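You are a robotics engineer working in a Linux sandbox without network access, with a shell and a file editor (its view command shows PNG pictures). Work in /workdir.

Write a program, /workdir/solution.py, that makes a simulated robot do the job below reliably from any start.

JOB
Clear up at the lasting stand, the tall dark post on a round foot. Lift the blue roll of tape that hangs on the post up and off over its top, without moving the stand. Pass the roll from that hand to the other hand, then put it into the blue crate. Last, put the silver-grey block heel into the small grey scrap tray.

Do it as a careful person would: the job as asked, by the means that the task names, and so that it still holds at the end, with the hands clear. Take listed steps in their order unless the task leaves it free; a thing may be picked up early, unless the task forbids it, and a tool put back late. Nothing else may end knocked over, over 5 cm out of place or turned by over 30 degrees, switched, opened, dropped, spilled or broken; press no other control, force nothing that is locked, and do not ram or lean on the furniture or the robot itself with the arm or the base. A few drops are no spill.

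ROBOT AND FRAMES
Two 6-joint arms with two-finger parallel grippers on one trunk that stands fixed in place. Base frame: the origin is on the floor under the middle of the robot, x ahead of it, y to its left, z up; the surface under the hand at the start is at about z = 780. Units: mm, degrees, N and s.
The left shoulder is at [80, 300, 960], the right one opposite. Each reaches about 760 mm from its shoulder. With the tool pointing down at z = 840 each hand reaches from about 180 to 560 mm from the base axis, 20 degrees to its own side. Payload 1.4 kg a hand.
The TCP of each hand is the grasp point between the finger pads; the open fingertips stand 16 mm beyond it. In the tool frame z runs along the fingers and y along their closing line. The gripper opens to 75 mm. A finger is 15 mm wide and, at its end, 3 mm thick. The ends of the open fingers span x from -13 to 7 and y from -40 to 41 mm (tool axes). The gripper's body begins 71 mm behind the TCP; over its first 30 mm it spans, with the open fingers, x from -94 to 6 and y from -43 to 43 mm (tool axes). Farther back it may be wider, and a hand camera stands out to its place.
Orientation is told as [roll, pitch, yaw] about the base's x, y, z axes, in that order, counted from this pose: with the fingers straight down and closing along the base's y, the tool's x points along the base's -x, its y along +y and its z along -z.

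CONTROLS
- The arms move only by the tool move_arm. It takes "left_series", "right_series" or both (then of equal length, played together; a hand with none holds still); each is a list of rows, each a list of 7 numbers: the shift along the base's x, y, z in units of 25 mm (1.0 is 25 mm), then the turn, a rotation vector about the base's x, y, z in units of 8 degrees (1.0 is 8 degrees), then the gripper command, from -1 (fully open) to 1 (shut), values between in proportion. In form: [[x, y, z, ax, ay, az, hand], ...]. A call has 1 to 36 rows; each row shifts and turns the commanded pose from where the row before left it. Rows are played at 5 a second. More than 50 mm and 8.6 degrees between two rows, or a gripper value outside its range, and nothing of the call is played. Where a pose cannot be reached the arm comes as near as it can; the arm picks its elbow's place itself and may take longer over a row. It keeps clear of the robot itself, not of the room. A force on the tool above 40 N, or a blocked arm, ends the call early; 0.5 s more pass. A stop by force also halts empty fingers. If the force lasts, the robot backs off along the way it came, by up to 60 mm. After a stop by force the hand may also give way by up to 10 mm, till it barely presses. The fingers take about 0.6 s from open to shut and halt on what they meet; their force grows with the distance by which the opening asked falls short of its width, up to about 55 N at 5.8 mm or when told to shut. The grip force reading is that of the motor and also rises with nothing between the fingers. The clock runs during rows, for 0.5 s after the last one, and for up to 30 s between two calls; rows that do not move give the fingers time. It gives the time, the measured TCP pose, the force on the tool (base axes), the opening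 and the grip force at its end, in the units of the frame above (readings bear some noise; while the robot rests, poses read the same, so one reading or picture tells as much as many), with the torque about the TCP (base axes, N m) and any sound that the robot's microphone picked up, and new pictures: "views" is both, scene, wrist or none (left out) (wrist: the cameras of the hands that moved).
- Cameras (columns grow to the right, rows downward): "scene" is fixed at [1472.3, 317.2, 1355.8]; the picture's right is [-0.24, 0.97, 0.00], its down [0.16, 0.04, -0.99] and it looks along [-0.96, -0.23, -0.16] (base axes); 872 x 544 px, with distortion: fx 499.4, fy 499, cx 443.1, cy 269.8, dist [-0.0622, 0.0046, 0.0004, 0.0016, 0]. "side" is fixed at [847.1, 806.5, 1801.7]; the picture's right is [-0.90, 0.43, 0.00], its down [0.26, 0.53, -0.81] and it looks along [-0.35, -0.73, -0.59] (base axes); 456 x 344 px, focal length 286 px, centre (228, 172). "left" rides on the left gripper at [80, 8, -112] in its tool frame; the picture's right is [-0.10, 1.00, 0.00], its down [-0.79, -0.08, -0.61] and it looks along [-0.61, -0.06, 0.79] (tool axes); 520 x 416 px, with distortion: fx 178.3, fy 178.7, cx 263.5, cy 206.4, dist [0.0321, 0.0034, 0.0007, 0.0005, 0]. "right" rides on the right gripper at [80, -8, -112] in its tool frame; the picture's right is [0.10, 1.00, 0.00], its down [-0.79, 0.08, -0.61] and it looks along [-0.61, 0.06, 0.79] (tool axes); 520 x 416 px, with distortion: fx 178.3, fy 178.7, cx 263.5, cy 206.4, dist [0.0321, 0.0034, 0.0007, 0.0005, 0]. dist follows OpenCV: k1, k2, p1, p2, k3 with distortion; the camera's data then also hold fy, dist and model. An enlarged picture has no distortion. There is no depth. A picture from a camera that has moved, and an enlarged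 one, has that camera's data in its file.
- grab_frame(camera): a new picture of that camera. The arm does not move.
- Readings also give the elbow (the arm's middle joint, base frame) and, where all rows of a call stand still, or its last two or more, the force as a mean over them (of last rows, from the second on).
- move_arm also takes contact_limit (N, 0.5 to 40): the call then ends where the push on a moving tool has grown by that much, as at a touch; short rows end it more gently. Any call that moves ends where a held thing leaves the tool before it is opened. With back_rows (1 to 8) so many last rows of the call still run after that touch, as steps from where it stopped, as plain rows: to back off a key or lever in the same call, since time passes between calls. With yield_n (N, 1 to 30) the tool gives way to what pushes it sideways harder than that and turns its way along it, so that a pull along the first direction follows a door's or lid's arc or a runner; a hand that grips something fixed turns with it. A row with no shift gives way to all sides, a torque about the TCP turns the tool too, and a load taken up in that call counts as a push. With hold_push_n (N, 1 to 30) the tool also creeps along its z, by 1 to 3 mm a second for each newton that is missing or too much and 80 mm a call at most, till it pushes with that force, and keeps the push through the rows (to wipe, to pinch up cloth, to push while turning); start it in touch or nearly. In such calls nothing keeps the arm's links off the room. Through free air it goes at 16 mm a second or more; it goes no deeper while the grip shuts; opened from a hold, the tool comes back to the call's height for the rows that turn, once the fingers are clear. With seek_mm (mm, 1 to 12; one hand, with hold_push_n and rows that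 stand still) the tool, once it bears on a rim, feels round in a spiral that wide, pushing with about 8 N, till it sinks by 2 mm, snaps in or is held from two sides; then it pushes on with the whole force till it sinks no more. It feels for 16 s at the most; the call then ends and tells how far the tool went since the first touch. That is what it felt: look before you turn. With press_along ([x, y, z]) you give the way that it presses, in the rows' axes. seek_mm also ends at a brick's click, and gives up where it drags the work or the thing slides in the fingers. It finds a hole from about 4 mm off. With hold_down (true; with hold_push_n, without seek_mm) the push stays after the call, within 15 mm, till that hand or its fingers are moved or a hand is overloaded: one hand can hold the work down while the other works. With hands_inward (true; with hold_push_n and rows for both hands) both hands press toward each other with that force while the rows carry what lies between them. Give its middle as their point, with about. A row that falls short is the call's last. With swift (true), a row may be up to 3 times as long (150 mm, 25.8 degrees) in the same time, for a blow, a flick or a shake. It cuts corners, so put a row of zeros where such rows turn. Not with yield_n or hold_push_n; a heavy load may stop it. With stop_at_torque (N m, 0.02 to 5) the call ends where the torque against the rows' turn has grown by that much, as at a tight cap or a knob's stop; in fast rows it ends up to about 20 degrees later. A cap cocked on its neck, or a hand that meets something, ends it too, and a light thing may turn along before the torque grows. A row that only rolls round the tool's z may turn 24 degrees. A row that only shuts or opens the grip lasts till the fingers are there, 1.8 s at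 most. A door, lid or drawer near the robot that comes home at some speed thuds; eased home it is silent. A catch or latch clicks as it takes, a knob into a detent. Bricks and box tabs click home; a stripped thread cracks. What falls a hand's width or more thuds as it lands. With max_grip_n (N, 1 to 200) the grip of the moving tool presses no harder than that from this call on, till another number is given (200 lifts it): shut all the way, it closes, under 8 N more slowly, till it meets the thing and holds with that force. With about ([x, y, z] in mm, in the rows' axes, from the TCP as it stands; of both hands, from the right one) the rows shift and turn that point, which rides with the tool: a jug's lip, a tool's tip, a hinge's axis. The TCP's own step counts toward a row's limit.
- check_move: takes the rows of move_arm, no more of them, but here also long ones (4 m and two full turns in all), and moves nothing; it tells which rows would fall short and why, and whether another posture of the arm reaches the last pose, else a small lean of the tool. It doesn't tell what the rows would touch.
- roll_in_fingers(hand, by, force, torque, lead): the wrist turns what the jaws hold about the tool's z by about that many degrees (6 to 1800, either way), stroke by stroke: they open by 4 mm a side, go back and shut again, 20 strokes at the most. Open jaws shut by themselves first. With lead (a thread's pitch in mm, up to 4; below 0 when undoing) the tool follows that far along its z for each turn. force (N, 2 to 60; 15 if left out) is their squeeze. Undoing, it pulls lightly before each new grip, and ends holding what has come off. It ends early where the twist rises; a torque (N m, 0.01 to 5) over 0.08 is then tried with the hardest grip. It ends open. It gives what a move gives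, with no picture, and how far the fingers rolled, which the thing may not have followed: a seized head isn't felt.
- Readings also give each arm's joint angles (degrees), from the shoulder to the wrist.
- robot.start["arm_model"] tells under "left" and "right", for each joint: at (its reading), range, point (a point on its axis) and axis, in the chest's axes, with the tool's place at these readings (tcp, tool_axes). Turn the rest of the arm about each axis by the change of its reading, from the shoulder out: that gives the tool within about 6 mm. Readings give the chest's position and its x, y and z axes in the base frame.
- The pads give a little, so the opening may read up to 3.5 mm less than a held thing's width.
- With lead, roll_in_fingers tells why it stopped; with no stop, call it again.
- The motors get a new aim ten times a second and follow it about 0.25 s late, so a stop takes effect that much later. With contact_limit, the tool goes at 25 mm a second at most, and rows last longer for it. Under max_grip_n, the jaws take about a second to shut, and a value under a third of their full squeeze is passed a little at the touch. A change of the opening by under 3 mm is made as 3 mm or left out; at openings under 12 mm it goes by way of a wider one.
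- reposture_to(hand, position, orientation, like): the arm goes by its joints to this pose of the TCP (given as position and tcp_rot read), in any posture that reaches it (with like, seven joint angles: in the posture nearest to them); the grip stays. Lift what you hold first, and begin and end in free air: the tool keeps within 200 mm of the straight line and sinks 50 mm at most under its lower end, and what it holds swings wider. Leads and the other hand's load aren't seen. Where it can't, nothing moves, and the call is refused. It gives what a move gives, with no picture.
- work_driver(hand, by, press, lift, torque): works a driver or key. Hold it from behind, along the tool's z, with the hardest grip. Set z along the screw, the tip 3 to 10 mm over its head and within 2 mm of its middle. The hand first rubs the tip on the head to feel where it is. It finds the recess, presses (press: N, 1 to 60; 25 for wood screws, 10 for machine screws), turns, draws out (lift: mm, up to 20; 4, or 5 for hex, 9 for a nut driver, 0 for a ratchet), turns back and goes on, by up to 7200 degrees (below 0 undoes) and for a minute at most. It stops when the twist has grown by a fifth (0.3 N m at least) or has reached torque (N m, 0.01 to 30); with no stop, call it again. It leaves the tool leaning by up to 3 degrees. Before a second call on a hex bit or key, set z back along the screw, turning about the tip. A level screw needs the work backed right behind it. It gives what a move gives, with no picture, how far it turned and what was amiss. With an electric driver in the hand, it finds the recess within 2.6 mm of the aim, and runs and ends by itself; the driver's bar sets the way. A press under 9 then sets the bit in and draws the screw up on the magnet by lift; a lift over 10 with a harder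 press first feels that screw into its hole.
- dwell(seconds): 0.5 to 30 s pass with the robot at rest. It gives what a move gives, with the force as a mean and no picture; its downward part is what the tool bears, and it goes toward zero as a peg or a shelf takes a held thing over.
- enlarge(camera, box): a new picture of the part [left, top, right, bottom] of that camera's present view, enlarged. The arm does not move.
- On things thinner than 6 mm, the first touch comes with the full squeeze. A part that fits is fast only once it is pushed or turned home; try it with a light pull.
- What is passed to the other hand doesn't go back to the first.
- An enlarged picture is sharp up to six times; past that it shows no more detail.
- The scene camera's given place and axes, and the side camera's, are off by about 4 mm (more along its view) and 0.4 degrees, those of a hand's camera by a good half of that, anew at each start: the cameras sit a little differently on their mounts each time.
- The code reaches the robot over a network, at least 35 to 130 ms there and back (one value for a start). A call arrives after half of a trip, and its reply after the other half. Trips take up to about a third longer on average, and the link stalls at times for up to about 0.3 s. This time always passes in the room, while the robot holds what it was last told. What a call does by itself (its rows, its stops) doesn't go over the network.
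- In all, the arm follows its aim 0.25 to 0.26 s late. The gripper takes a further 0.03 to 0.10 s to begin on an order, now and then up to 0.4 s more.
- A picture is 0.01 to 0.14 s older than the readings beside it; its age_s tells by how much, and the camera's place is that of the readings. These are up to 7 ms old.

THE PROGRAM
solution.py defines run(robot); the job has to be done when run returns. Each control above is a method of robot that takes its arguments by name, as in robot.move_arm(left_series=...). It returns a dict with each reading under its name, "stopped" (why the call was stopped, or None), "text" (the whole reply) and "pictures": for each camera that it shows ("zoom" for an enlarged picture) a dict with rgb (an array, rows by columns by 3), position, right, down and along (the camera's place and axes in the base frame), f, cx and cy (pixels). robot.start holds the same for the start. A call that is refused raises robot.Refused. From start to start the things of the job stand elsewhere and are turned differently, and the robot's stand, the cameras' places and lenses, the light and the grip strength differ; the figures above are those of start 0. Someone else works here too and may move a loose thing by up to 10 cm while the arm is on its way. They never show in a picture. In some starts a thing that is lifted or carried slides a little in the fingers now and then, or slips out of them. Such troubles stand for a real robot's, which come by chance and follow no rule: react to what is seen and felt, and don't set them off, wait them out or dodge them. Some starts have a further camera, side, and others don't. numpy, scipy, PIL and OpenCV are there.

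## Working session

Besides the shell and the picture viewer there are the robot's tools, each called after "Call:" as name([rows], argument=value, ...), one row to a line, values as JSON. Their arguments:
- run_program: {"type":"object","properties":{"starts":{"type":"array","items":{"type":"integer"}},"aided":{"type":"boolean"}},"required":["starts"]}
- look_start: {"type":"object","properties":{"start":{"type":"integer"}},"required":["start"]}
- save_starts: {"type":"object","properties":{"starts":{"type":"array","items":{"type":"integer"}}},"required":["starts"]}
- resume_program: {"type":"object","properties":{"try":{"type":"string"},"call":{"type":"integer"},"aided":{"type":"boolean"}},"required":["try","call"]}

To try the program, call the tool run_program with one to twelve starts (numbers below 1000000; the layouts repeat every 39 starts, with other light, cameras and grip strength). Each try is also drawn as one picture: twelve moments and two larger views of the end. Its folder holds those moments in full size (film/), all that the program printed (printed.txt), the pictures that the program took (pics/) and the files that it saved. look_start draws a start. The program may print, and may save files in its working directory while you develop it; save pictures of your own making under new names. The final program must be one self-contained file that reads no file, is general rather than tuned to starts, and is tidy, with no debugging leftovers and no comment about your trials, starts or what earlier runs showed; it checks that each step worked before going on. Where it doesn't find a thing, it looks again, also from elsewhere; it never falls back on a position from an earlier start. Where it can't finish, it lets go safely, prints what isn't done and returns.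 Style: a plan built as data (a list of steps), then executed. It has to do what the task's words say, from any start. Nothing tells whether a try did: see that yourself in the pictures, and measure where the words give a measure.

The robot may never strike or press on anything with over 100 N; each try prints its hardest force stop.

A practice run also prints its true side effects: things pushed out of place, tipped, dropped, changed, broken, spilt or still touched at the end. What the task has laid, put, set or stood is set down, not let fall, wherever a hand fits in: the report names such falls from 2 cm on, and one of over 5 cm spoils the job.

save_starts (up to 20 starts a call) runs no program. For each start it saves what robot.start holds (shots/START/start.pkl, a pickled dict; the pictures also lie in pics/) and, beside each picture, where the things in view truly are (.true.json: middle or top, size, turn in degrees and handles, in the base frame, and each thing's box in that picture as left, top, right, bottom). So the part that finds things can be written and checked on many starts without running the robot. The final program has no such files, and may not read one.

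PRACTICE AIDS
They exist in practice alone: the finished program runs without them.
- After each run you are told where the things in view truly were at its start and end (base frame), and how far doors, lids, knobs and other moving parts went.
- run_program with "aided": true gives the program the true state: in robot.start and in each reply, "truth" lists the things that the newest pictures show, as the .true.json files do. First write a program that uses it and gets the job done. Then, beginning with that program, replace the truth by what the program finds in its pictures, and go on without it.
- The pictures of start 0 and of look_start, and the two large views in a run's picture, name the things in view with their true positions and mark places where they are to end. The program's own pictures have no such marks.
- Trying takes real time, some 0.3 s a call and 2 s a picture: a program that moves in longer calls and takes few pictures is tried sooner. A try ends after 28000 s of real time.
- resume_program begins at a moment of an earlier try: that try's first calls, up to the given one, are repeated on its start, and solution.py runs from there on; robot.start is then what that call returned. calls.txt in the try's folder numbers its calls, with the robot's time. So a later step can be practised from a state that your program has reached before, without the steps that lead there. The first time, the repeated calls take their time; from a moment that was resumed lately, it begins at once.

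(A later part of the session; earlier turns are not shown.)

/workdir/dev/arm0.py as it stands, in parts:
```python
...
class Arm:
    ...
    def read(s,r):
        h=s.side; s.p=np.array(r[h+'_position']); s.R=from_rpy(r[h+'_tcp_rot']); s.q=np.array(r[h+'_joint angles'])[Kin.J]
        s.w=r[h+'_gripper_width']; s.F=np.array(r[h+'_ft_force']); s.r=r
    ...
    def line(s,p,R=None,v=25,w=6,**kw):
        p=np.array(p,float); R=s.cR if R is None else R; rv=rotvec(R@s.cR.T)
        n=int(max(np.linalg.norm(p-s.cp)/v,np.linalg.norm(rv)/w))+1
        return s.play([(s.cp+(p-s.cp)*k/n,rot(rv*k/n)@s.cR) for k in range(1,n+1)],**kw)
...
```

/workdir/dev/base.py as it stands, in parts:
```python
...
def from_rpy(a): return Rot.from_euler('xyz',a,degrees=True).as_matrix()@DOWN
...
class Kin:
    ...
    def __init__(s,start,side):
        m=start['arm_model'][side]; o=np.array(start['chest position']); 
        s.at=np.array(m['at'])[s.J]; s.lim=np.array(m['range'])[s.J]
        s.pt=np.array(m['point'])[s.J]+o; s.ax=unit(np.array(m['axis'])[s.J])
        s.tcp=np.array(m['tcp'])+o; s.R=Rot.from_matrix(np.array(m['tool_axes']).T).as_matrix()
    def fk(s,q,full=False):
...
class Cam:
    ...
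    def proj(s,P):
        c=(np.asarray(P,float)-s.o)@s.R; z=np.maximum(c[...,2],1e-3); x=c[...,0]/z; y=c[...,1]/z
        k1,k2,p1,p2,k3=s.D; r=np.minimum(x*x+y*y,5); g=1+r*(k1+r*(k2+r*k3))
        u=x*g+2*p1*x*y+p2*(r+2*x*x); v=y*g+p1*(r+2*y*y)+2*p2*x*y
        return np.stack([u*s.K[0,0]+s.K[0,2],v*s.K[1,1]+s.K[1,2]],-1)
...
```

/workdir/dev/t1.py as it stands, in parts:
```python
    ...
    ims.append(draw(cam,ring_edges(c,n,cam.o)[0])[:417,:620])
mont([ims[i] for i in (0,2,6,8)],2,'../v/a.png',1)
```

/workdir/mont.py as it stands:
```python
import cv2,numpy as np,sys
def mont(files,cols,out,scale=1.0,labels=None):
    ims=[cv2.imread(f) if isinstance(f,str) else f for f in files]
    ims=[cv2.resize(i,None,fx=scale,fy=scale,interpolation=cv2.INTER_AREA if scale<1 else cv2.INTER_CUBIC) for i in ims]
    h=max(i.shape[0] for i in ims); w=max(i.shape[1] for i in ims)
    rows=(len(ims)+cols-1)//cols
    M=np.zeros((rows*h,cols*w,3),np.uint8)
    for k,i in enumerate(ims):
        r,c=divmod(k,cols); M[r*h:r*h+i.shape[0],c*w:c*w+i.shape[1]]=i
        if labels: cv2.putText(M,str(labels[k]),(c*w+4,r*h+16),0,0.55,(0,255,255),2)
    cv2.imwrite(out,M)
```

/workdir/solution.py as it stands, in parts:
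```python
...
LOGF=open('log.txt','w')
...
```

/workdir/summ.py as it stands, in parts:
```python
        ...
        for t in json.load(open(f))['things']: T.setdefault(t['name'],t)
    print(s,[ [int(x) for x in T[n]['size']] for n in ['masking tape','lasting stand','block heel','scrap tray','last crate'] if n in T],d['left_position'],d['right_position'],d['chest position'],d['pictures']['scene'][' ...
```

Call:
run_program(starts=[0], aided=true)

```text
start 0: the program ran to its end; ended at 21 s after 11 calls; force stops 0; side effects: none; picture: runs/005_start0/film.png
truly, at the start (base frame, mm): masking tape middle [563.0, -241.0, 1235.0], turned -92.0 degrees; last crate middle [640.0, 350.0, 865.0], turned 0.0 degrees; block heel middle [543.0, -136.0, 816.0], turned -32.0 degrees; scrap tray middle [461.0, 57.0, 800.0], turned -129.0 degrees; lasting stand middle [561.0, -245.0, 1015.0], turned -90.0 degrees; insole board offcut middle [450.0, 66.0, 785.0], turned -48.0 degrees; sponge middle [600.0, -510.0, 796.0]; insole board offcut middle [498.0, 77.0, 785.0], turned -81.0 degrees; insole board offcut middle [448.0, 16.0, 785.0], turned -63.0 degrees; cement brush middle [460.0, -610.0, 788.0], turned 86.0 degrees; cement pot middle [590.0, -630.0, 808.0], turned -90.0 degrees; stand wing screw middle [586.0, -215.0, 1235.0], turned to 0.4 degrees (shut 0.0, open 180.0); staple carton flap middle [499.0, 645.0, 782.0], turned to 86.0 degrees (shut 0.0, open 88.0); stand pin middle [561.0, -245.0, 1268.0], turned to 0.5 degrees (shut 0.0, open 360.0)
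truly, at the end (base frame, mm): masking tape middle [563.0, -241.0, 1235.0], turned -92.0 degrees; last crate middle [640.0, 350.0, 865.0], turned 0.0 degrees; block heel middle [543.0, -136.0, 816.0], turned -32.0 degrees; scrap tray middle [461.0, 57.0, 800.0], turned -129.0 degrees; lasting stand middle [561.0, -245.0, 1015.0], turned -90.0 degrees; stand pin middle [561.0, -245.0, 1268.0], turned to 0.5 degrees (shut 0.0, open 360.0); stand wing screw middle [586.0, -215.0, 1235.0], turned to 0.4 degrees (shut 0.0, open 180.0); insole board offcut middle [448.0, 16.0, 785.0], turned -63.0 degrees; cement brush middle [460.0, -610.0, 788.0], turned 86.0 degrees; sponge middle [600.0, -510.0, 796.0]; insole board offcut middle [450.0, 66.0, 785.0], turned -48.0 degrees
truly, parts that move: stand wing screw turns from 0 (shut) to 180 (open) degrees: 0.4 at the start, 0.4 to 0.4 on the way, 0.4 at the end; staple carton flap turns from 0 (shut) to 88 (open) degrees: 86 at the start, 86 to 86 on the way, 86 at the end; stand pin turns from 0 (shut) to 360 (open) degrees: 0.5 at the start, 0.5 to 0.5 on the way, 0.5 at the end
```

```bash
cd /workdir/dev; cat ../runs/005_start0/log.txt | cut -c1-700; cat > t2.py <<'E'
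exec(open('base.py').read())
import sys; sys.path.append('..')
from mont import mont
L=pickle.load(open('../runs/005_start0/log.pkl','rb')); ims=[]
for l in L:
    cam=Cam(l['zoom']); p=np.array(l['read']['left_position']); R=from_rpy(l['read']['left_tcp_rot'])
    im=(255*(cam.rgb[...,::-1]/255.)**.55).astype(np.uint8).copy()
    k=1 if l['tag'][0]=='x' else 0; off=np.array([-43,0,0]) if k else np.zeros(3)
    for a in range(-100,101,20):
        e=np.eye(3)[k]*a+off; u=cam.proj([p+R@(e+[0,0,20]),p+R@(e+[0,0,-280])]).astype(int); cv2.line(im,tuple(u[0]),tuple(u[1]),(0,255,255) if a else (0,0,255),1); cv2.putText(im,str(a),tuple(u[0]-[34,-4]),0,.4,(255,0,0))
    for z in range(20,-281,-20):
        e=np.eye(3)[k]*100; u=cam.proj([p+R@(e+off+[0,0,z]),p+R@(-e+off+[0,0,z])]).astype(int); cv2.line(im,tuple(u[0]),tuple(u[1]),(0,255,255) if z else (0,0,255),1); cv2.putText(im,str(z),tuple(u[np.argmin(u[:,1])]-[14,4]),0,.4,(255,0,0))
    ims.append(im)
mont(ims,2,'../v/a.png',1,[l['tag'] for l in L])
E
python3 t2.py
```

```text
l t1.8 [300. 300. 990.] e [ 0.3 -1.1 -4.1] [-0.3  0.5 -0.2] F [ 1.4 -0.7 -1.6] w 75.0
r t3.5 [ 300. -300.  950.] e [ 2.2  0.6 -0.6] [ 0.  -0.2  0.1] F [ 2.7 -0.3  0.2] w 75.0
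x 0.013242310405810953 [ 48.61961704 -25.03358514 140.07839252 -25.04224953  64.66622612
 -90.00007405]
ik 0.00535838690432888 [ 48.6181868  -25.03305075 140.07598276 -25.0382927   64.66347853
 -90.00238197]
l t9.6 [ 300.  -20. 1150.] e [ 3.2 -0.7 -1. ] [0.3 0.6 0.3] F [ 1.5 -1.1  1.3] w 75.0
l t11.4 [ 300.  -20. 1150.] e [ 3.  -0.5  0. ] [-0.1  0.1  0.3] F [ 1.3 -0.4  1.6] w 0.0
l t13.3 [ 300.  -20. 1150.] e [ 2.2 -0.9 -0.2] [-0.1  0.2  0.1] F [ 0.2 -1.2  0.9] w 75.0
y 161.78837230792496 [ 35.87929735 -10.92583202 144.21954281 -43.0365046   51.8293691
 118.        ]
y2 0.003642404077564192 [ 40.93475391 -21.88732829 128.31593721 -16.42530598  56.98079545
  -9.57787651]
ik 0.04646778232247572 [ 40.93831604 -21.89222757 128.30273937 -16.39116624  56.98726688
  -9.58941146]
l t18.3 [ 300.  -20. 1150.] e [-1.3 -0.7 -1.7] [ 0.  -0.2  0.2] F [-3.4  0.7 -2.5] w 75.0
{'stopped': None, 'text': 'left hand would fall short: row 1, 2, 3 (row 1: the arm is stretched; short by 25.0 mm and 0.0 degrees; no clear posture reaches the last pose from here)', 'left hand would fall short': 'row 1, 2, 3 (row 1: the arm is stretched; short by 25.0 mm and 0.0 degrees; no clear posture reaches the last pose from here)', 'truth': [{'name': 'masking tape', 'centre': [563.0, -241.0, 1235.0], 'size': [112.0, 112.0, 25.0], 'yaw': -92.0, 'tilt': 41, 'foot_top_z': [1174.0, 1296.0]}, {'name': 'last crate', 'centre': [640.0, 350.0, 865.0], 'size': [400.0, 300.0, 170.0], 'yaw': 0.0, 'tilt': 0, 'foot_top_z': [780.0, 950.0]}, {'name': 'block heel', 'centre': [543.0, -136.0, 816.0], '
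l t21.4 [ 300.  -20. 1650.] e [   0.1    1.5 -237.6] [-0.4 -0.8  0.1] F [-1.   2.  -3.2] w 75.0
time_s: 21.4
left_position: [300.1, -18.5, 1412.4]
left_tcp_rot: [93.5, -79.8, -167.3]
left_ft_force: [-1.0, 2.0, -3.2]
left_torque: [-0.07, -0.08, -0.07]
left_gripper_width: 75.0
left_finger_force: 0.1
left_joint angles: [40.7, 14.5, 0.0, 19.2, 55.6, 56.9, -9.8]
left_elbow: [125.2, 244.2, 1216.2]
left hand out of reach, approached as far as the arm can: row 12 (row 12: the arm is stretched; short by 26.0 mm and 0.0 degrees)
right_position: [301.5, -299.3, 949.2]
right_tcp_rot: [0.0, -0.1, 0.1]
right_ft_force: [3.6, 0.1, 0.8]
right_torque: [-0.02, -0.03, -0.02]
right_gripper_width: 75.0
right_finger_force: 0.1
right_joint angles: [0.2, 3.3, 0.0, 108.2, 68.4, 90.0, 0.0]
right_elbow: [95.0, -299.9, 1223.8]
left joints allow a turn about the tool's z of: [10.0, 0.0]
chest position: [-0.0, 0.0, 960.0]
chest axes: [[1.0, 0.0, 0.0], [0.0, 1.0, 0.0], [0.0, 0.0, 1.0]] None ['stopped', 'text', 'time_s', 'left_position', 'left_tcp_rot', 'left_ft_force', 'left_torque', 'left_gripper_width', 'left_finger_force', 'left_joint angles', 'left_elbow', 'left hand out of reach, approached as far as the arm can', 'right_position', 'right_tcp_rot', 'right_ft_force', 'right_torque', 'right_gripper_width', 'right_finger_force', 'right_joint angles', 'right_elbow', "left joints allow a turn about the tool's z of", 'chest position', 'chest axes', 'truth', 'pictures']
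```

View /workdir/v/a.png

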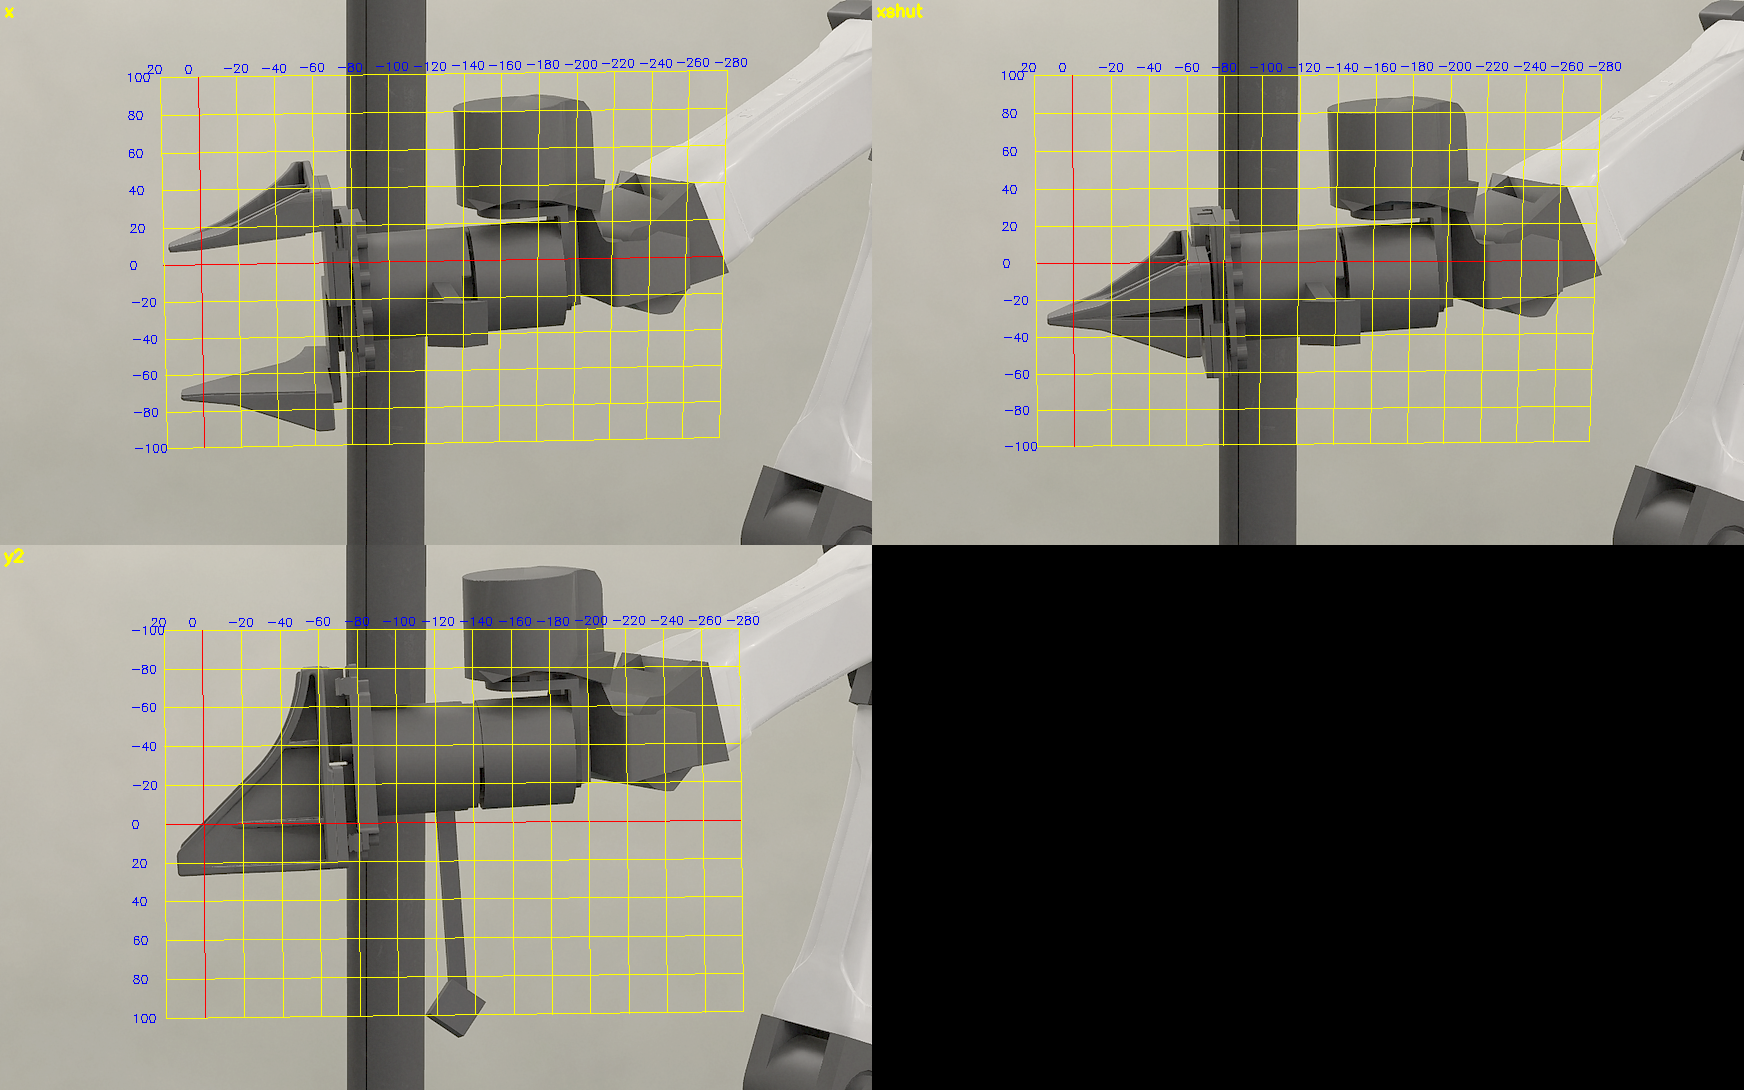

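```bash
cd /workdir/dev; cat > p1_geom.py <<'E'
"""Clear up at the lasting stand: roll off the post, hand to hand, into the crate; heel into the tray.

Lengths are in mm and angles in degrees, in the robot's base frame unless said otherwise.
"""
from collections import namedtuple

import cv2
import numpy as np
from scipy.ndimage import map_coordinates
from scipy.spatial import cKDTree
from scipy.spatial.transform import Rotation

# ---------------------------------------------------------------- geometry

X, Y, Z = np.eye(3)
TOOL_DOWN = np.diag([-1.0, 1.0, -1.0])


def norm(v):
    return np.linalg.norm(v, axis=-1)


def unit(v):
    v = np.asarray(v, float)
    return v / (norm(v)[..., None] + 1e-12)


def rot(vector):
    """Rotation matrices of rotation vectors."""
    return Rotation.from_rotvec(np.asarray(vector, float), degrees=True).as_matrix()


def rotvec(matrix):
    return Rotation.from_matrix(matrix).as_rotvec(degrees=True)


def heading(angle):
    """Level unit vectors at these angles from the x axis."""
    a = np.radians(angle)
    return np.stack([np.cos(a), np.sin(a), np.zeros_like(a)], -1)


def bearing(v):
    return np.degrees(np.arctan2(v[..., 1], v[..., 0]))


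def axes(z, y):
    """The rotation with this z axis whose y axis lies nearest to y."""
    z, y = np.broadcast_arrays(unit(z), np.asarray(y, float))
    x = unit(np.cross(y, z))
    return np.stack([x, np.cross(z, x), z], -1)


def pose(position=(0, 0, 0), rotation=np.eye(3)):
    """4 x 4 poses; both arguments may be stacks."""
    position = np.asarray(position, float)
    T = np.zeros(np.broadcast_shapes(position.shape[:-1], rotation.shape[:-2]) + (4, 4))
    T[..., :3, :3], T[..., :3, 3], T[..., 3, 3] = rotation, position, 1
    return T


def inv(T):
    return np.linalg.inv(T)


def place(T):
    return T[..., :3, 3]


def apply(T, points):
    return np.asarray(points, float) @ np.swapaxes(T[..., :3, :3], -1, -2) + T[..., None, :3, 3]


def gap(A, B):
    """The shift and the turn that lead from pose A to pose B."""
    turn = rotvec(B[..., :3, :3] @ np.swapaxes(A[..., :3, :3], -1, -2))
    return np.concatenate([place(B) - place(A), turn], -1)


def moved(T, step):
    """Pose T after a shift and a turn about its own origin."""
    step = np.asarray(step, float)
    return pose(place(T) + step[..., :3], rot(step[..., 3:]) @ T[..., :3, :3])


def shifted(T, shift):
    return pose(shift) @ T


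def glide(A, B, mm=15.0, degrees=4.0):
    """Poses along the straight way from A to B, without A."""
    step = gap(A, B)
    n = int(max(norm(step[:3]) / mm, norm(step[3:]) / degrees)) + 1
    return moved(A, np.outer(np.arange(1, n + 1) / n, step))


def grid(*values):
    """Every combination of the values, as flat arrays."""
    return [g.ravel().astype(float) for g in np.meshgrid(*values, indexing="ij")]


class Camera:
    """A picture with its camera; pixel (0, 0) is the middle of the first pixel."""

    def __init__(self, picture):
        self.rgb = picture["rgb"]
        self.height, self.width = self.rgb.shape[:2]
        turn = np.column_stack([picture["right"], picture["down"], picture["along"]])
        self.T = pose(picture["position"], Rotation.from_matrix(turn).as_matrix())
        self.f = float(picture["f"])
        self.K = np.array([[self.f, 0, picture["cx"] - 0.5],
                           [0, picture.get("fy", self.f), picture["cy"] - 0.5], [0, 0, 1]])
        self.dist = np.array(picture.get("dist", np.zeros(5)), float)

    @property
    def eye(self):
        return place(self.T)

    def project(self, points):
        p = (np.asarray(points, float) - self.eye) @ self.T[:3, :3]
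        x, y = np.moveaxis(p[..., :2] / np.maximum(p[..., 2:], 1e-3), -1, 0)
        k1, k2, p1, p2, k3 = self.dist
        r = np.minimum(x * x + y * y, 5.0)
        scale = 1 + r * (k1 + r * (k2 + r * k3))
        u = x * scale + 2 * p1 * x * y + p2 * (r + 2 * x * x)
        v = y * scale + 2 * p2 * x * y + p1 * (r + 2 * y * y)
        return np.stack([u, v], -1) * np.diag(self.K)[:2] + self.K[:2, 2]

    def rays(self, pixels):
        flat = cv2.undistortPoints(np.asarray(pixels, float).reshape(-1, 1, 2), self.K, self.dist)[:, 0]
        return unit(np.column_stack([flat, np.ones(len(flat))]) @ self.T[:3, :3].T)

    def on_level(self, pixels, z):
        """Where the rays of these pixels meet the level z; far away if they don't."""
        rays = self.rays(pixels)
        return self.eye + rays * ((z - self.eye[2]) / np.minimum(rays[:, 2], -1e-3))[:, None]

    def shows(self, pixels, border=3):
        return ((pixels >= border) & (pixels < [self.width - border, self.height - border])).all(-1)


E
cat > p2_kin.py <<'E'
# ---------------------------------------------------------------- the arms' shape

JOINTS = [0, 1, 3, 4, 5, 6]  # the places in a reading that belong to real joints
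OPEN = 75.0


def hand_balls(opening):
    """Balls (x, y, z, radius in the tool frame) that cover a gripper and its camera."""
    finger = [(-2, 1, 10, 7), (-5, 3, -2, 10), (-10, 6, -18, 15), (-14, 13, -42, 21),
              (-45, 14, -50, 23), (-78, 16, -60, 20), (-14, 16, -64, 21)]
    balls = [(x, s * (opening / 2 + y), z, r) for x, y, z, r in finger for s in (1, -1)]
    balls += [(x, y, -76, 22) for x in (-15, -72) for y in (-25, 25)]
    balls += [(-43, 0, -105, 33), (-43, 0, -135, 33), (-43, 0, -168, 36),
              (10, 0, -122, 14), (45, 0, -122, 14), (85, 0, -120, 26)]
    return np.array(balls, float)


class Chain:
    """The kinematics of one arm; joint vectors may be stacks."""

    def __init__(self, start, side):
        model = start["arm_model"][side]
        chest = pose(start["chest position"], np.array(start["chest axes"]).T)
        self.zero = np.array(model["at"])[JOINTS]
        self.low, self.high = np.array(model["range"])[JOINTS].T
        self.points = apply(chest, np.array(model["point"])[JOINTS])
        self.axes = unit(np.array(model["axis"])[JOINTS] @ chest[:3, :3].T)
        self.tool = chest @ pose(model["tcp"], Rotation.from_matrix(np.array(model["tool_axes"]).T).as_matrix())
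        self.base = self.points[0]

    def links(self, q):
        """How each link has moved from where it was at the model's readings."""
        T, out = np.eye(4), []
        for i, (point, axis) in enumerate(zip(self.points, self.axes)):
            R = rot((q[..., i, None] - self.zero[i]) * axis)
            T = T @ pose(point - R @ point, R)
            out.append(T)
        return np.stack(out, -3)

    def forward(self, q):
        return self.links(q)[..., -1, :, :] @ self.tool

    def state(self, q):
        """The tool's pose, and a point and the direction of each joint's axis."""
        L = self.links(q)
        points = np.einsum("...kij,kj->...ki", L[..., :3, :3], self.points) + place(L)
        return L[..., -1, :, :] @ self.tool, points, np.einsum("...kij,kj->...ki", L[..., :3, :3], self.axes)

    def inverse(self, T, seed=None, rounds=30):
        """Joints for these poses, and how many degrees they keep from their limits (below 0: out of reach)."""
        if seed is None:
            seed = np.zeros(T.shape[:-2] + (6,)) + [0, 10, 90, 20, 90, 0]
            seed[..., 0] = bearing(place(T) - 150 * T[..., :3, 2] - self.base) * self.axes[0, 2]
        q = np.broadcast_to(seed, T.shape[:-2] + (6,)).astype(float)
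        weight = np.array([1, 1, 1, 3, 3, 3])
        for _ in range(rounds):
            tool, points, directions = self.state(q)
            error = gap(tool, T) * weight
            if np.abs(error).max() < 0.02:
                break
            swing = np.radians(np.cross(directions, place(tool)[..., None, :] - points))
            Jt = np.concatenate([swing, directions], -1) * weight
            step = np.linalg.solve(Jt @ np.swapaxes(Jt, -1, -2) + 0.02 * np.eye(6), Jt @ error[..., None])[..., 0]
            step *= np.minimum(1, 25 / (np.abs(step).max(-1, keepdims=True) + 1e-9))
            q = np.clip(q + step, self.low, self.high)
        return q, np.where(norm(error) < 0.5, self.slack(q), -1.0)

    def slack(self, q):
        """Degrees to the nearest joint limit, or to a nearly stretched elbow or folded wrist."""
        low, high = self.low + [0, 0, 12, 0, 10, 0], self.high - [0, 0, 12, 0, 10, 0]
        return np.minimum(q - low, high - q).min(-1)

    def balls(self, q, on_tool):
        """Centres and radii of balls that cover the arm and the given balls on its tool."""
        tool, points, directions = self.state(q)
        shoulder, elbow, wrist, motor = (points[..., k, :] for k in (1, 2, 3, 4))
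        centres = [shoulder + (elbow - shoulder) * s for s in (0.5, 0.75, 1.0)]
        centres += [elbow + (wrist - elbow) * s for s in (0.2, 0.4, 0.6, 0.8, 1.0)]
        centres += [motor + 0.6 * (motor - apply(tool, [[-43, 0, -166]])[..., 0, :])]
        radii = [40, 42, 55, 55, 45, 42, 40, 44, 48]
        return (np.concatenate([np.stack(centres, -2), apply(tool, on_tool[:, :3])], -2),
                np.concatenate([radii, on_tool[:, 3]]))


# Obstacles are functions that give the distance of points from them.

def box(T, half):
    back = inv(T)

    def distance(points):
        d = np.abs(points @ back[:3, :3].T + place(back)) - half
        return norm(np.maximum(d, 0)) + np.minimum(d.max(-1), 0)
    return distance


def column(foot, radius, height):
    def distance(points):
        p = points - foot
        d = np.stack([norm(p[..., :2]) - radius, np.abs(p[..., 2] - height / 2) - height / 2], -1)
        return norm(np.maximum(d, 0)) + np.minimum(d.max(-1), 0)
    return distance


def walls(T, length, width, height, thickness):
    """The four walls of an open box whose pose is the middle of its rim."""
    t = thickness / 2
    sides = [((s * (length / 2 - t), 0), (t, width / 2)) for s in (1, -1)]
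    sides += [((0, s * (width / 2 - t)), (length / 2, t)) for s in (1, -1)]
    return [box(T @ pose([*middle, -height / 2]), [*half, height / 2]) for middle, half in sides]


def cluster(centres, radii):
    return lambda points: (norm(points[..., None, :] - centres) - radii).min(-1)


E
cat > t3.py <<'E'
exec(open('p1_geom.py').read()); exec(open('p2_kin.py').read())
import pickle,time
np.set_printoptions(precision=1,suppress=True,linewidth=150)
st=pickle.load(open('../shots/0/start.pkl','rb'))
for side in ('left','right'):
    K=Chain(st,side); rng=np.random.default_rng(0)
    q=rng.uniform([-60,-50,25,-80,20,-110],[60,80,150,80,160,110],(2000,6)); T=K.forward(q)
    t=time.time(); q2,m=K.inverse(T); print(time.time()-t,(m>0).mean(),(np.abs(q-q2).max(1)<1).mean())
    print(apply(inv(K.tool),K.points)); print(K.balls(K.zero,hand_balls(75))[0][:9])
E
python3 t3.py
```

```text
0.23769879341125488 0.9165 0.895
[[ 247.2   -0.6  -36.1]
 [ 226.8   -0.7  -76.8]
 [ 188.5   -2.  -338. ]
 [ -43.9   -0.4 -240.3]
 [ -83.5    0.1 -166.3]
 [ -44.    -0.  -131. ]]
[[  98.   299.8 1090.8]
 [ 107.   299.8 1156.1]
 [ 116.   299.7 1221.5]
 [ 162.7  299.5 1202.4]
 [ 209.3  299.3 1183.3]
 [ 256.   299.1 1164.1]
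 [ 302.6  298.9 1145. ]
 [ 349.3  298.7 1125.9]
 [ 413.8  298.4 1052.6]]
0.2373523712158203 0.917 0.8955
[[ 337.8    1.8  -35.9]
 [ 317.6    1.8  -76.7]
 [ 197.9    1.2 -312. ]
 [ -44.     0.  -240.3]
 [ -83.5   -0.1 -166.3]
 [ -44.     0.  -131. ]]
[[ 139.4 -299.8 1077.8]
 [ 169.2 -299.8 1136.8]
 [ 198.9 -299.7 1195.7]
 [ 247.3 -299.6 1181.5]
 [ 295.7 -299.5 1167.4]
 [ 344.2 -299.4 1153.2]
 [ 392.6 -299.3 1139.1]
 [ 441.  -299.2 1124.9]
 [ 505.1 -299.  1051.3]]
```

```bash
cd /workdir/dev; sed -i 's/-43, 0/-44, 0/g' p2_kin.py; cat > arm1.py <<'E'
import pickle
LOG=[]; LOGF=open('log.txt','w'); np.set_printoptions(precision=1,suppress=True,linewidth=170)
def log(*a): print(*a,file=LOGF,flush=True)
def save(): pickle.dump(LOG,open('log.pkl','wb'))
RNG=np.random.default_rng(0)
class Arm:
    def __init__(s,robot,side):
        s.robot=robot; s.side=side; s.K=Chain(robot.start,side); s.read(robot.start); s.aim=s.T.copy(); s.g=-1.; s.balls=hand_balls(75)
    def read(s,r):
        h=s.side; s.T=pose(r[h+'_position'],Rotation.from_euler('xyz',r[h+'_tcp_rot'],degrees=True).as_matrix()@TOOL_DOWN)
        s.q=s.K.inverse(s.T,np.array(r[h+'_joint angles'])[JOINTS])[0]; s.r=r; s.F=np.array(r[h+'_ft_force']); s.w=r[h+'_gripper_width']
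    def play(s,poses,still=2,**kw):
        rows=[]
        for T in poses:
            d=gap(s.aim,T); rows.append([*(d[:3]/25),*(d[3:]/8),s.g]); s.aim=T
        rows+=[[0]*6+[s.g]]*still
        for i in range(0,len(rows),36):
            r=s.robot.move_arm(**{s.side+'_series':[[float(x) for x in a] for a in rows[i:i+36]]},**kw); s.read(r)
            if r['stopped'] or norm(gap(s.aim,s.T)[:3])>20: log('STOP',r['stopped'],[ (k,r[k]) for k in r if 'hand' in k]); s.aim=s.T; break
        log(s.side[0],'t%.1f'%r['time_s'],place(s.aim),'e',gap(s.aim,s.T),'F',s.F,s.w)
    def clear(s,q):
        c,r=s.K.balls(q,s.balls); oc,orr=s.other.K.balls(s.other.q,s.other.balls)
        d=np.min([(o(c)-r).min(-1) for o in WORLD+[cluster(oc,orr)]],0)
        return np.minimum(d,(SHELF(c[...,9:,:])-r[9:]).min(-1))
    def go(s,q1,m=35):
        q0=s.K.inverse(s.aim,s.q)[0]
        def seg(a,b):
            n=int(np.abs(b-a).max()/3)+1; return a+(b-a)*np.arange(1,n+1)[:,None]/n
        m=min(m,s.clear(q0)-3,s.clear(q1)-3)
        best=None
        for k in range(300):
            via=[] if k==0 else [np.clip((q0+q1)/2+RNG.normal(0,10+k/8,6),s.K.low+5,s.K.high-5)]
            pts=[q0]+via+[q1]; Q=np.concatenate([seg(a,b) for a,b in zip(pts,pts[1:])])
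            if s.clear(Q).min()>=m: best=Q; break
        if best is None: log('no path'); return False
        s.play(s.K.forward(best)); return True
    def look(s,P,dist,elev,N=600,pick=0):
        d=RNG.uniform(*dist,N); el=np.radians(RNG.uniform(*elev,N)); az=bearing(P-s.K.base)+RNG.uniform(-60,60,N)
        z=heading(az)*np.cos(el)[:,None]-Z*np.sin(el)[:,None]; R=axes(z,heading(az+90))@rot(RNG.uniform(-100,100,N)[:,None]*Z)
        T=pose(P-np.einsum('nij,nj->ni',R,np.c_[0*d+10,0*d,d]),R); q,m=s.K.inverse(T); ok=(m>4)&(s.clear(q)>40)
        return q[ok]
    def shot(s,P,half,tag,**kw):
        r=s.robot.grab_frame(camera=s.side); s.read(r); pic=r['pictures'][s.side]
        LOG.append(dict(tag=tag,cam=s.side,full=pic,zoom=half and zoom(s.robot,s.side,pic,P,half),q=s.q,T=s.T,**kw))
def zoom(robot,name,pic,P,half):
    c=Camera(pic); u,v=c.project(P); h=c.f*half/norm(P-c.eye); H,W=c.rgb.shape[:2]; w=h*W/H
    return robot.enlarge(camera=name,box=[int(max(0,u-w)),int(max(0,v-h)),int(min(W,u+w)),int(min(H,v+h))])['pictures']['zoom']
SHELF=box(pose([0,0,880]),[140,420,45])
E
cat > e3.py <<'E'
def run(robot):
    global WORLD
    T={t['name']:t for t in robot.start['truth']}; G=lambda n:np.array(T[n]['centre'])
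    C=G('masking tape'); S=C-[2,4,455]; K=S+[79,595,170]; Hl=S+[-18,109,61]; Tr=G('scrap tray')+[0,0,20]
    WORLD=[lambda p:p[...,2]-830,column(S,22,540),cluster(C[None],np.array([60])),*walls(pose(K),400,300,170,20),column(np.array([0,0,900]),45,700)]
    L=Arm(robot,'left'); A=Arm(robot,'right'); L.other=A; A.other=L
    LOG.append(dict(tag='start',start={k:v for k,v in robot.start.items()}))
    sc=robot.start['pictures']['scene']
    for tag,P,h in (('ring',C,90),('heel',Hl,90),('tray',Tr,110)): LOG.append(dict(tag=tag,cam='scene',full=sc,zoom=zoom(robot,'scene',sc,P,h)))
    for a in (L,A):
        az=bearing(place(a.T)-a.K.base)
        a.play(glide(a.aim,pose(np.r_[place(a.aim)[:2],1040],rot(-28*heading(az+90))@a.aim[:3,:3])))
        a.home=np.array([0,-25,120,50,90,0.]); a.go(a.home)
    for a,jobs in ((L,[('crate',K,0,(200,330),(30,80),3),('ring',C,100,(200,450),(-20,40),7)]),
                   (A,[('ring',C,100,(140,300),(-35,45),7),('crate',K,0,(330,450),(15,60),2),('heel',Hl,70,(150,250),(45,90),2),('heel',Hl,60,(70,100),(50,90),2),('tray',Tr,110,(100,220),(40,90),2)])):
        for tag,P,h,dist,el,n in jobs:
            qs=a.look(P,dist,el); k=0
            for q in qs[:3*n]:
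                if a.go(q): a.shot(P,h,tag); k+=1
                if k==n: break
        a.go(a.home)
    r=robot.grab_frame(camera='scene'); LOG.append(dict(tag='end',cam='scene',full=r['pictures']['scene'],truth=r['truth']))
    save()
E
cat p1_geom.py p2_kin.py arm1.py e3.py > ../solution.py
```

```text
(no output)
```

Call:
run_program(starts=[0,25,35], aided=true)

```text
start 0: the program crashed; ended at 16 s after 9 calls; force stops 0; side effects: none; picture: runs/006_start0/film.png
truly, at the start (base frame, mm): masking tape middle [563.0, -241.0, 1235.0], turned -92.0 degrees; last crate middle [640.0, 350.0, 865.0], turned 0.0 degrees; block heel middle [543.0, -136.0, 816.0], turned -32.0 degrees; scrap tray middle [461.0, 57.0, 800.0], turned -129.0 degrees; lasting stand middle [561.0, -245.0, 1015.0], turned -90.0 degrees; insole board offcut middle [450.0, 66.0, 785.0], turned -48.0 degrees; sponge middle [600.0, -510.0, 796.0]; insole board offcut middle [498.0, 77.0, 785.0], turned -81.0 degrees; insole board offcut middle [448.0, 16.0, 785.0], turned -63.0 degrees; cement brush middle [460.0, -610.0, 788.0], turned 86.0 degrees; cement pot middle [590.0, -630.0, 808.0], turned -90.0 degrees; stand wing screw middle [586.0, -215.0, 1235.0], turned to 0.4 degrees (shut 0.0, open 180.0); staple carton flap middle [499.0, 645.0, 782.0], turned to 86.0 degrees (shut 0.0, open 88.0); stand pin middle [561.0, -245.0, 1268.0], turned to 0.5 degrees (shut 0.0, open 360.0)
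truly, at the end (base frame, mm): masking tape middle [563.0, -241.0, 1235.0], turned -92.0 degrees; last crate middle [640.0, 350.0, 865.0], turned 0.0 degrees; block heel middle [543.0, -136.0, 816.0], turned -32.0 degrees; scrap tray middle [461.0, 57.0, 800.0], turned -129.0 degrees; lasting stand middle [561.0, -245.0, 1015.0], turned -90.0 degrees; stand pin middle [561.0, -245.0, 1268.0], turned to 0.5 degrees (shut 0.0, open 360.0); stand wing screw middle [586.0, -215.0, 1235.0], turned to 0.4 degrees (shut 0.0, open 180.0); staple carton flap middle [499.0, 645.0, 782.0], turned to 86.0 degrees (shut 0.0, open 88.0); insole board offcut middle [448.0, 16.0, 785.0], turned -63.0 degrees; sponge middle [600.0, -510.0, 796.0]; cement brush middle [460.0, -610.0, 788.0], turned 86.0 degrees; staple carton middle [555.0, 681.0, 791.0], turned -147.0 degrees; magazine cover middle [545.0, 723.0, 799.0], slid to 0.0 (shut 0.0, open 105.0); insole board offcut middle [450.0, 66.0, 785.0], turned -48.0 degrees
truly, parts that move: stand wing screw turns from 0 (shut) to 180 (open) degrees: 0.4 at the start, 0.4 to 0.4 on the way, 0.4 at the end; staple carton flap turns from 0 (shut) to 88 (open) degrees: 86 at the start, 86 to 86 on the way, 86 at the end; stand pin turns from 0 (shut) to 360 (open) degrees: 0.5 at the start, 0.5 to 0.5 on the way, 0.5 at the end; magazine cover slides from 0 (shut) to 105 (open) mm: 0 at the start, 0 to 0 on the way, 0 at the end
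Traceback (most recent call last):
  File "solution.py", line 323, in run
    if a.go(q): a.shot(P,h,tag); k+=1
                ~~~~~~^^^^^^^^^
  File "solution.py", line 299, in shot
    r=s.robot.grab_frame(camera=s.side); s.read(r); pic=r['pictures'][s.side]
                                         ~~~~~~^^^
  File "solution.py", line 266, in read
    h=s.side; s.T=pose(r[h+'_position'],Rotation.from_euler('xyz',r[h+'_tcp_rot'],degrees=True).as_matrix()@TOOL_DOWN)
                       ~^^^^^^^^^^^^^^^
KeyError: 'left_position'

start 25: the program crashed; ended at 18 s after 9 calls; force stops 0; side effects: none; picture: runs/006_start25/film.png
truly, at the start (base frame, mm): masking tape middle [513.0, -341.0, 1235.0], turned -92.0 degrees; last crate middle [590.0, 250.0, 865.0], turned 0.0 degrees; block heel middle [493.0, -236.0, 816.0], turned -32.0 degrees; scrap tray middle [456.0, -36.0, 800.0], turned 75.0 degrees; lasting stand middle [511.0, -345.0, 1015.0], turned -90.0 degrees; staple carton flap middle [449.0, 545.0, 782.0], turned to 86.0 degrees (shut 0.0, open 88.0); insole board offcut middle [430.0, -70.0, 785.0], turned 123.0 degrees; staple carton middle [505.0, 581.0, 791.0], turned -147.0 degrees; insole board offcut middle [451.0, 7.0, 785.0], turned 141.0 degrees; insole board offcut middle [470.0, -40.0, 785.0], turned 156.0 degrees; magazine cover middle [495.0, 623.0, 799.0], slid to 0.0 (shut 0.0, open 105.0); air coupler middle [392.0, 671.0, 800.0], turned 99.0 degrees; sponge middle [550.0, -610.0, 796.0]; stand wing screw middle [536.0, -315.0, 1235.0], turned to 0.4 degrees (shut 0.0, open 180.0); air stapler middle [507.0, 694.0, 801.0], turned 99.0 degrees; stand pin middle [511.0, -345.0, 1268.0], turned to 0.5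 degrees (shut 0.0, open 360.0)
truly, at the end (base frame, mm): masking tape middle [513.0, -341.0, 1235.0], turned -92.0 degrees; last crate middle [590.0, 250.0, 865.0], turned 0.0 degrees; block heel middle [493.0, -236.0, 816.0], turned -32.0 degrees; scrap tray middle [456.0, -36.0, 800.0], turned 75.0 degrees; lasting stand middle [511.0, -345.0, 1015.0], turned -90.0 degrees; stand wing screw middle [536.0, -315.0, 1235.0], turned to 0.4 degrees (shut 0.0, open 180.0); stand pin middle [511.0, -345.0, 1268.0], turned to 0.5 degrees (shut 0.0, open 360.0); insole board offcut middle [430.0, -70.0, 785.0], turned 123.0 degrees; staple carton flap middle [449.0, 545.0, 782.0], turned to 86.0 degrees (shut 0.0, open 88.0); insole board offcut middle [470.0, -40.0, 785.0], turned 156.0 degrees; staple strip middle [498.0, 567.0, 784.0], turned -147.0 degrees; staple strip middle [486.0, 580.0, 784.0], turned -147.0 degrees; staple carton middle [505.0, 581.0, 791.0], turned -147.0 degrees; magazine cover middle [495.0, 623.0, 799.0], slid to 0.0 (shut 0.0, open 105.0); insole board offcut middle [451.0, 7.0, 785.0], turned 141.0 degrees; air coupler middle [392.0, 671.0, 800.0], turned 99.0 degrees
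truly, parts that move: staple carton flap turns from 0 (shut) to 88 (open) degrees: 86 at the start, 86 to 86 on the way, 86 at the end; magazine cover slides from 0 (shut) to 105 (open) mm: 0 at the start, 0 to 0 on the way, 0 at the end; stand wing screw turns from 0 (shut) to 180 (open) degrees: 0.4 at the start, 0.4 to 0.4 on the way, 0.4 at the end; stand pin turns from 0 (shut) to 360 (open) degrees: 0.5 at the start, 0.5 to 0.5 on the way, 0.5 at the end
Traceback (most recent call last):
  File "solution.py", line 323, in run
    if a.go(q): a.shot(P,h,tag); k+=1
                ~~~~~~^^^^^^^^^
  File "solution.py", line 299, in shot
    r=s.robot.grab_frame(camera=s.side); s.read(r); pic=r['pictures'][s.side]
                                         ~~~~~~^^^
  File "solution.py", line 266, in read
    h=s.side; s.T=pose(r[h+'_position'],Rotation.from_euler('xyz',r[h+'_tcp_rot'],degrees=True).as_matrix()@TOOL_DOWN)
                       ~^^^^^^^^^^^^^^^
KeyError: 'left_position'

start 35: the program crashed; ended at 16 s after 9 calls; force stops 0; side effects: none; picture: runs/006_start35/film.png
truly, at the start (base frame, mm): masking tape middle [613.0, -391.0, 1235.0], turned -92.0 degrees; last crate middle [690.0, 200.0, 865.0], turned 0.0 degrees; block heel middle [593.0, -286.0, 816.0], turned -32.0 degrees; scrap tray middle [588.0, -71.0, 800.0], turned -164.0 degrees; lasting stand middle [611.0, -395.0, 1015.0], turned -90.0 degrees; insole board offcut middle [553.0, -97.0, 785.0], turned -97.0 degrees; insole board offcut middle [584.0, -58.0, 785.0], turned -82.0 degrees; staple carton flap middle [549.0, 495.0, 782.0], turned to 86.0 degrees (shut 0.0, open 88.0); air coupler middle [492.0, 621.0, 800.0], turned 99.0 degrees; staple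 carton middle [605.0, 531.0, 791.0], turned -147.0 degrees; magazine cover middle [595.0, 573.0, 799.0], slid to 0.0 (shut 0.0, open 105.0); stand wing screw middle [636.0, -365.0, 1235.0], turned to 0.4 degrees (shut 0.0, open 180.0)
truly, at the end (base frame, mm): masking tape middle [613.0, -391.0, 1235.0], turned -92.0 degrees; last crate middle [690.0, 200.0, 865.0], turned 0.0 degrees; block heel middle [593.0, -286.0, 816.0], turned -32.0 degrees; scrap tray middle [588.0, -71.0, 800.0], turned -164.0 degrees; lasting stand middle [611.0, -395.0, 1015.0], turned -90.0 degrees; staple carton flap middle [549.0, 495.0, 782.0], turned to 86.0 degrees (shut 0.0, open 88.0); staple strip middle [598.0, 517.0, 784.0], turned -147.0 degrees; staple strip middle [586.0, 530.0, 784.0], turned -147.0 degrees; staple carton middle [605.0, 531.0, 791.0], turned -147.0 degrees; stand wing screw middle [636.0, -365.0, 1235.0], turned to 0.4 degrees (shut 0.0, open 180.0); insole board offcut middle [553.0, -97.0, 785.0], turned -97.0 degrees; stand pin middle [611.0, -395.0, 1268.0], turned to 0.5 degrees (shut 0.0, open 360.0); magazine cover middle [595.0, 573.0, 799.0], slid to 0.0 (shut 0.0, open 105.0); air coupler middle [492.0, 621.0, 800.0], turned 99.0 degrees; insole board offcut middle [584.0, -58.0, 785.0], turned -82.0 degrees
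truly, parts that move: staple carton flap turns from 0 (shut) to 88 (open) degrees: 86 at the start, 86 to 86 on the way, 86 at the end; magazine cover slides from 0 (shut) to 105 (open) mm: 0 at the start, 0 to 0 on the way, 0 at the end; stand wing screw turns from 0 (shut) to 180 (open) degrees: 0.4 at the start, 0.4 to 0.4 on the way, 0.4 at the end; stand pin turns from 0 (shut) to 360 (open) degrees: 0.5 at the start, 0.5 to 0.5 on the way, 0.5 at the end
Traceback (most recent call last):
  File "solution.py", line 323, in run
    if a.go(q): a.shot(P,h,tag); k+=1
                ~~~~~~^^^^^^^^^
  File "solution.py", line 299, in shot
    r=s.robot.grab_frame(camera=s.side); s.read(r); pic=r['pictures'][s.side]
                                         ~~~~~~^^^
  File "solution.py", line 266, in read
    h=s.side; s.T=pose(r[h+'_position'],Rotation.from_euler('xyz',r[h+'_tcp_rot'],degrees=True).as_matrix()@TOOL_DOWN)
                       ~^^^^^^^^^^^^^^^
KeyError: 'left_position'
```

```bash
cd /workdir/dev; sed -i 's/r=s.robot.grab_frame(camera=s.side); s.read(r); pic/r=s.robot.grab_frame(camera=s.side); pic/' arm1.py; cat p1_geom.py p2_kin.py arm1.py e3.py > ../solution.py; cat ../runs/006_start25/log.txt
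```

```text
l t3.7 [ 497.1  297.6 1040. ] e [-0.3 -0.4 -5.5  0.1  0.9 -0. ] F [ 4.4 -0.3  1.7] 75.1
l t8.5 [ 319.5  300.1 1015.6] e [ 0.4  0.   0.7 -0.1  0.7 -0.2] F [ 2.4 -0.7  2.5] 75.1
r t11.7 [ 306.5 -298.1 1040. ] e [ 1.6 -0.1 -4.6 -0.1  0.6 -0. ] F [ 1.1  0.1 -1.9] 75.1
r t13.7 [ 319.4 -299.9 1015.6] e [-0.2  0.7 -0.4 -0.1  0.3  0. ] F [ 1.3 -1.4  1.8] 75.1
l t18.4 [ 380.4  375.2 1093.1] e [-2.2 -2.2 -2.5  0.1  0.6 -0.1] F [-1.9 -2.7 -0.9] 75.1
```

Call:
run_program(starts=[0], aided=true)

```text
start 0: the program ran to its end; ended at 179 s after 84 calls; force stops 0; side effects: none; picture: runs/007_start0/film.png
truly, at the start (base frame, mm): masking tape middle [563.0, -241.0, 1235.0], turned -92.0 degrees; last crate middle [640.0, 350.0, 865.0], turned 0.0 degrees; block heel middle [543.0, -136.0, 816.0], turned -32.0 degrees; scrap tray middle [461.0, 57.0, 800.0], turned -129.0 degrees; lasting stand middle [561.0, -245.0, 1015.0], turned -90.0 degrees; insole board offcut middle [450.0, 66.0, 785.0], turned -48.0 degrees; sponge middle [600.0, -510.0, 796.0]; insole board offcut middle [498.0, 77.0, 785.0], turned -81.0 degrees; insole board offcut middle [448.0, 16.0, 785.0], turned -63.0 degrees; cement brush middle [460.0, -610.0, 788.0], turned 86.0 degrees; cement pot middle [590.0, -630.0, 808.0], turned -90.0 degrees; stand wing screw middle [586.0, -215.0, 1235.0], turned to 0.4 degrees (shut 0.0, open 180.0); staple carton flap middle [499.0, 645.0, 782.0], turned to 86.0 degrees (shut 0.0, open 88.0); stand pin middle [561.0, -245.0, 1268.0], turned to 0.5 degrees (shut 0.0, open 360.0)
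truly, at the end (base frame, mm): masking tape middle [563.0, -241.0, 1235.0], turned -92.0 degrees; last crate middle [640.0, 350.0, 865.0], turned 0.0 degrees; block heel middle [543.0, -136.0, 816.0], turned -32.0 degrees; scrap tray middle [461.0, 57.0, 800.0], turned -129.0 degrees; lasting stand middle [561.0, -245.0, 1015.0], turned -90.0 degrees; insole board offcut middle [450.0, 66.0, 785.0], turned -48.0 degrees; stand pin middle [561.0, -245.0, 1268.0], turned to 0.5 degrees (shut 0.0, open 360.0); stand wing screw middle [586.0, -215.0, 1235.0], turned to 0.4 degrees (shut 0.0, open 180.0); insole board offcut middle [498.0, 77.0, 785.0], turned -81.0 degrees; insole board offcut middle [448.0, 16.0, 785.0], turned -63.0 degrees; sponge middle [600.0, -510.0, 796.0]; cement brush middle [460.0, -610.0, 788.0], turned 86.0 degrees
truly, parts that move: stand wing screw turns from 0 (shut) to 180 (open) degrees: 0.4 at the start, 0.4 to 0.4 on the way, 0.4 at the end; staple carton flap turns from 0 (shut) to 88 (open) degrees: 86 at the start, 86 to 86 on the way, 86 at the end; stand pin turns from 0 (shut) to 360 (open) degrees: 0.5 at the start, 0.5 to 0.5 on the way, 0.5 at the end; magazine cover slides from 0 (shut) to 105 (open) mm: 0 at the start, 0 to 0 on the way, 0 at the end
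```

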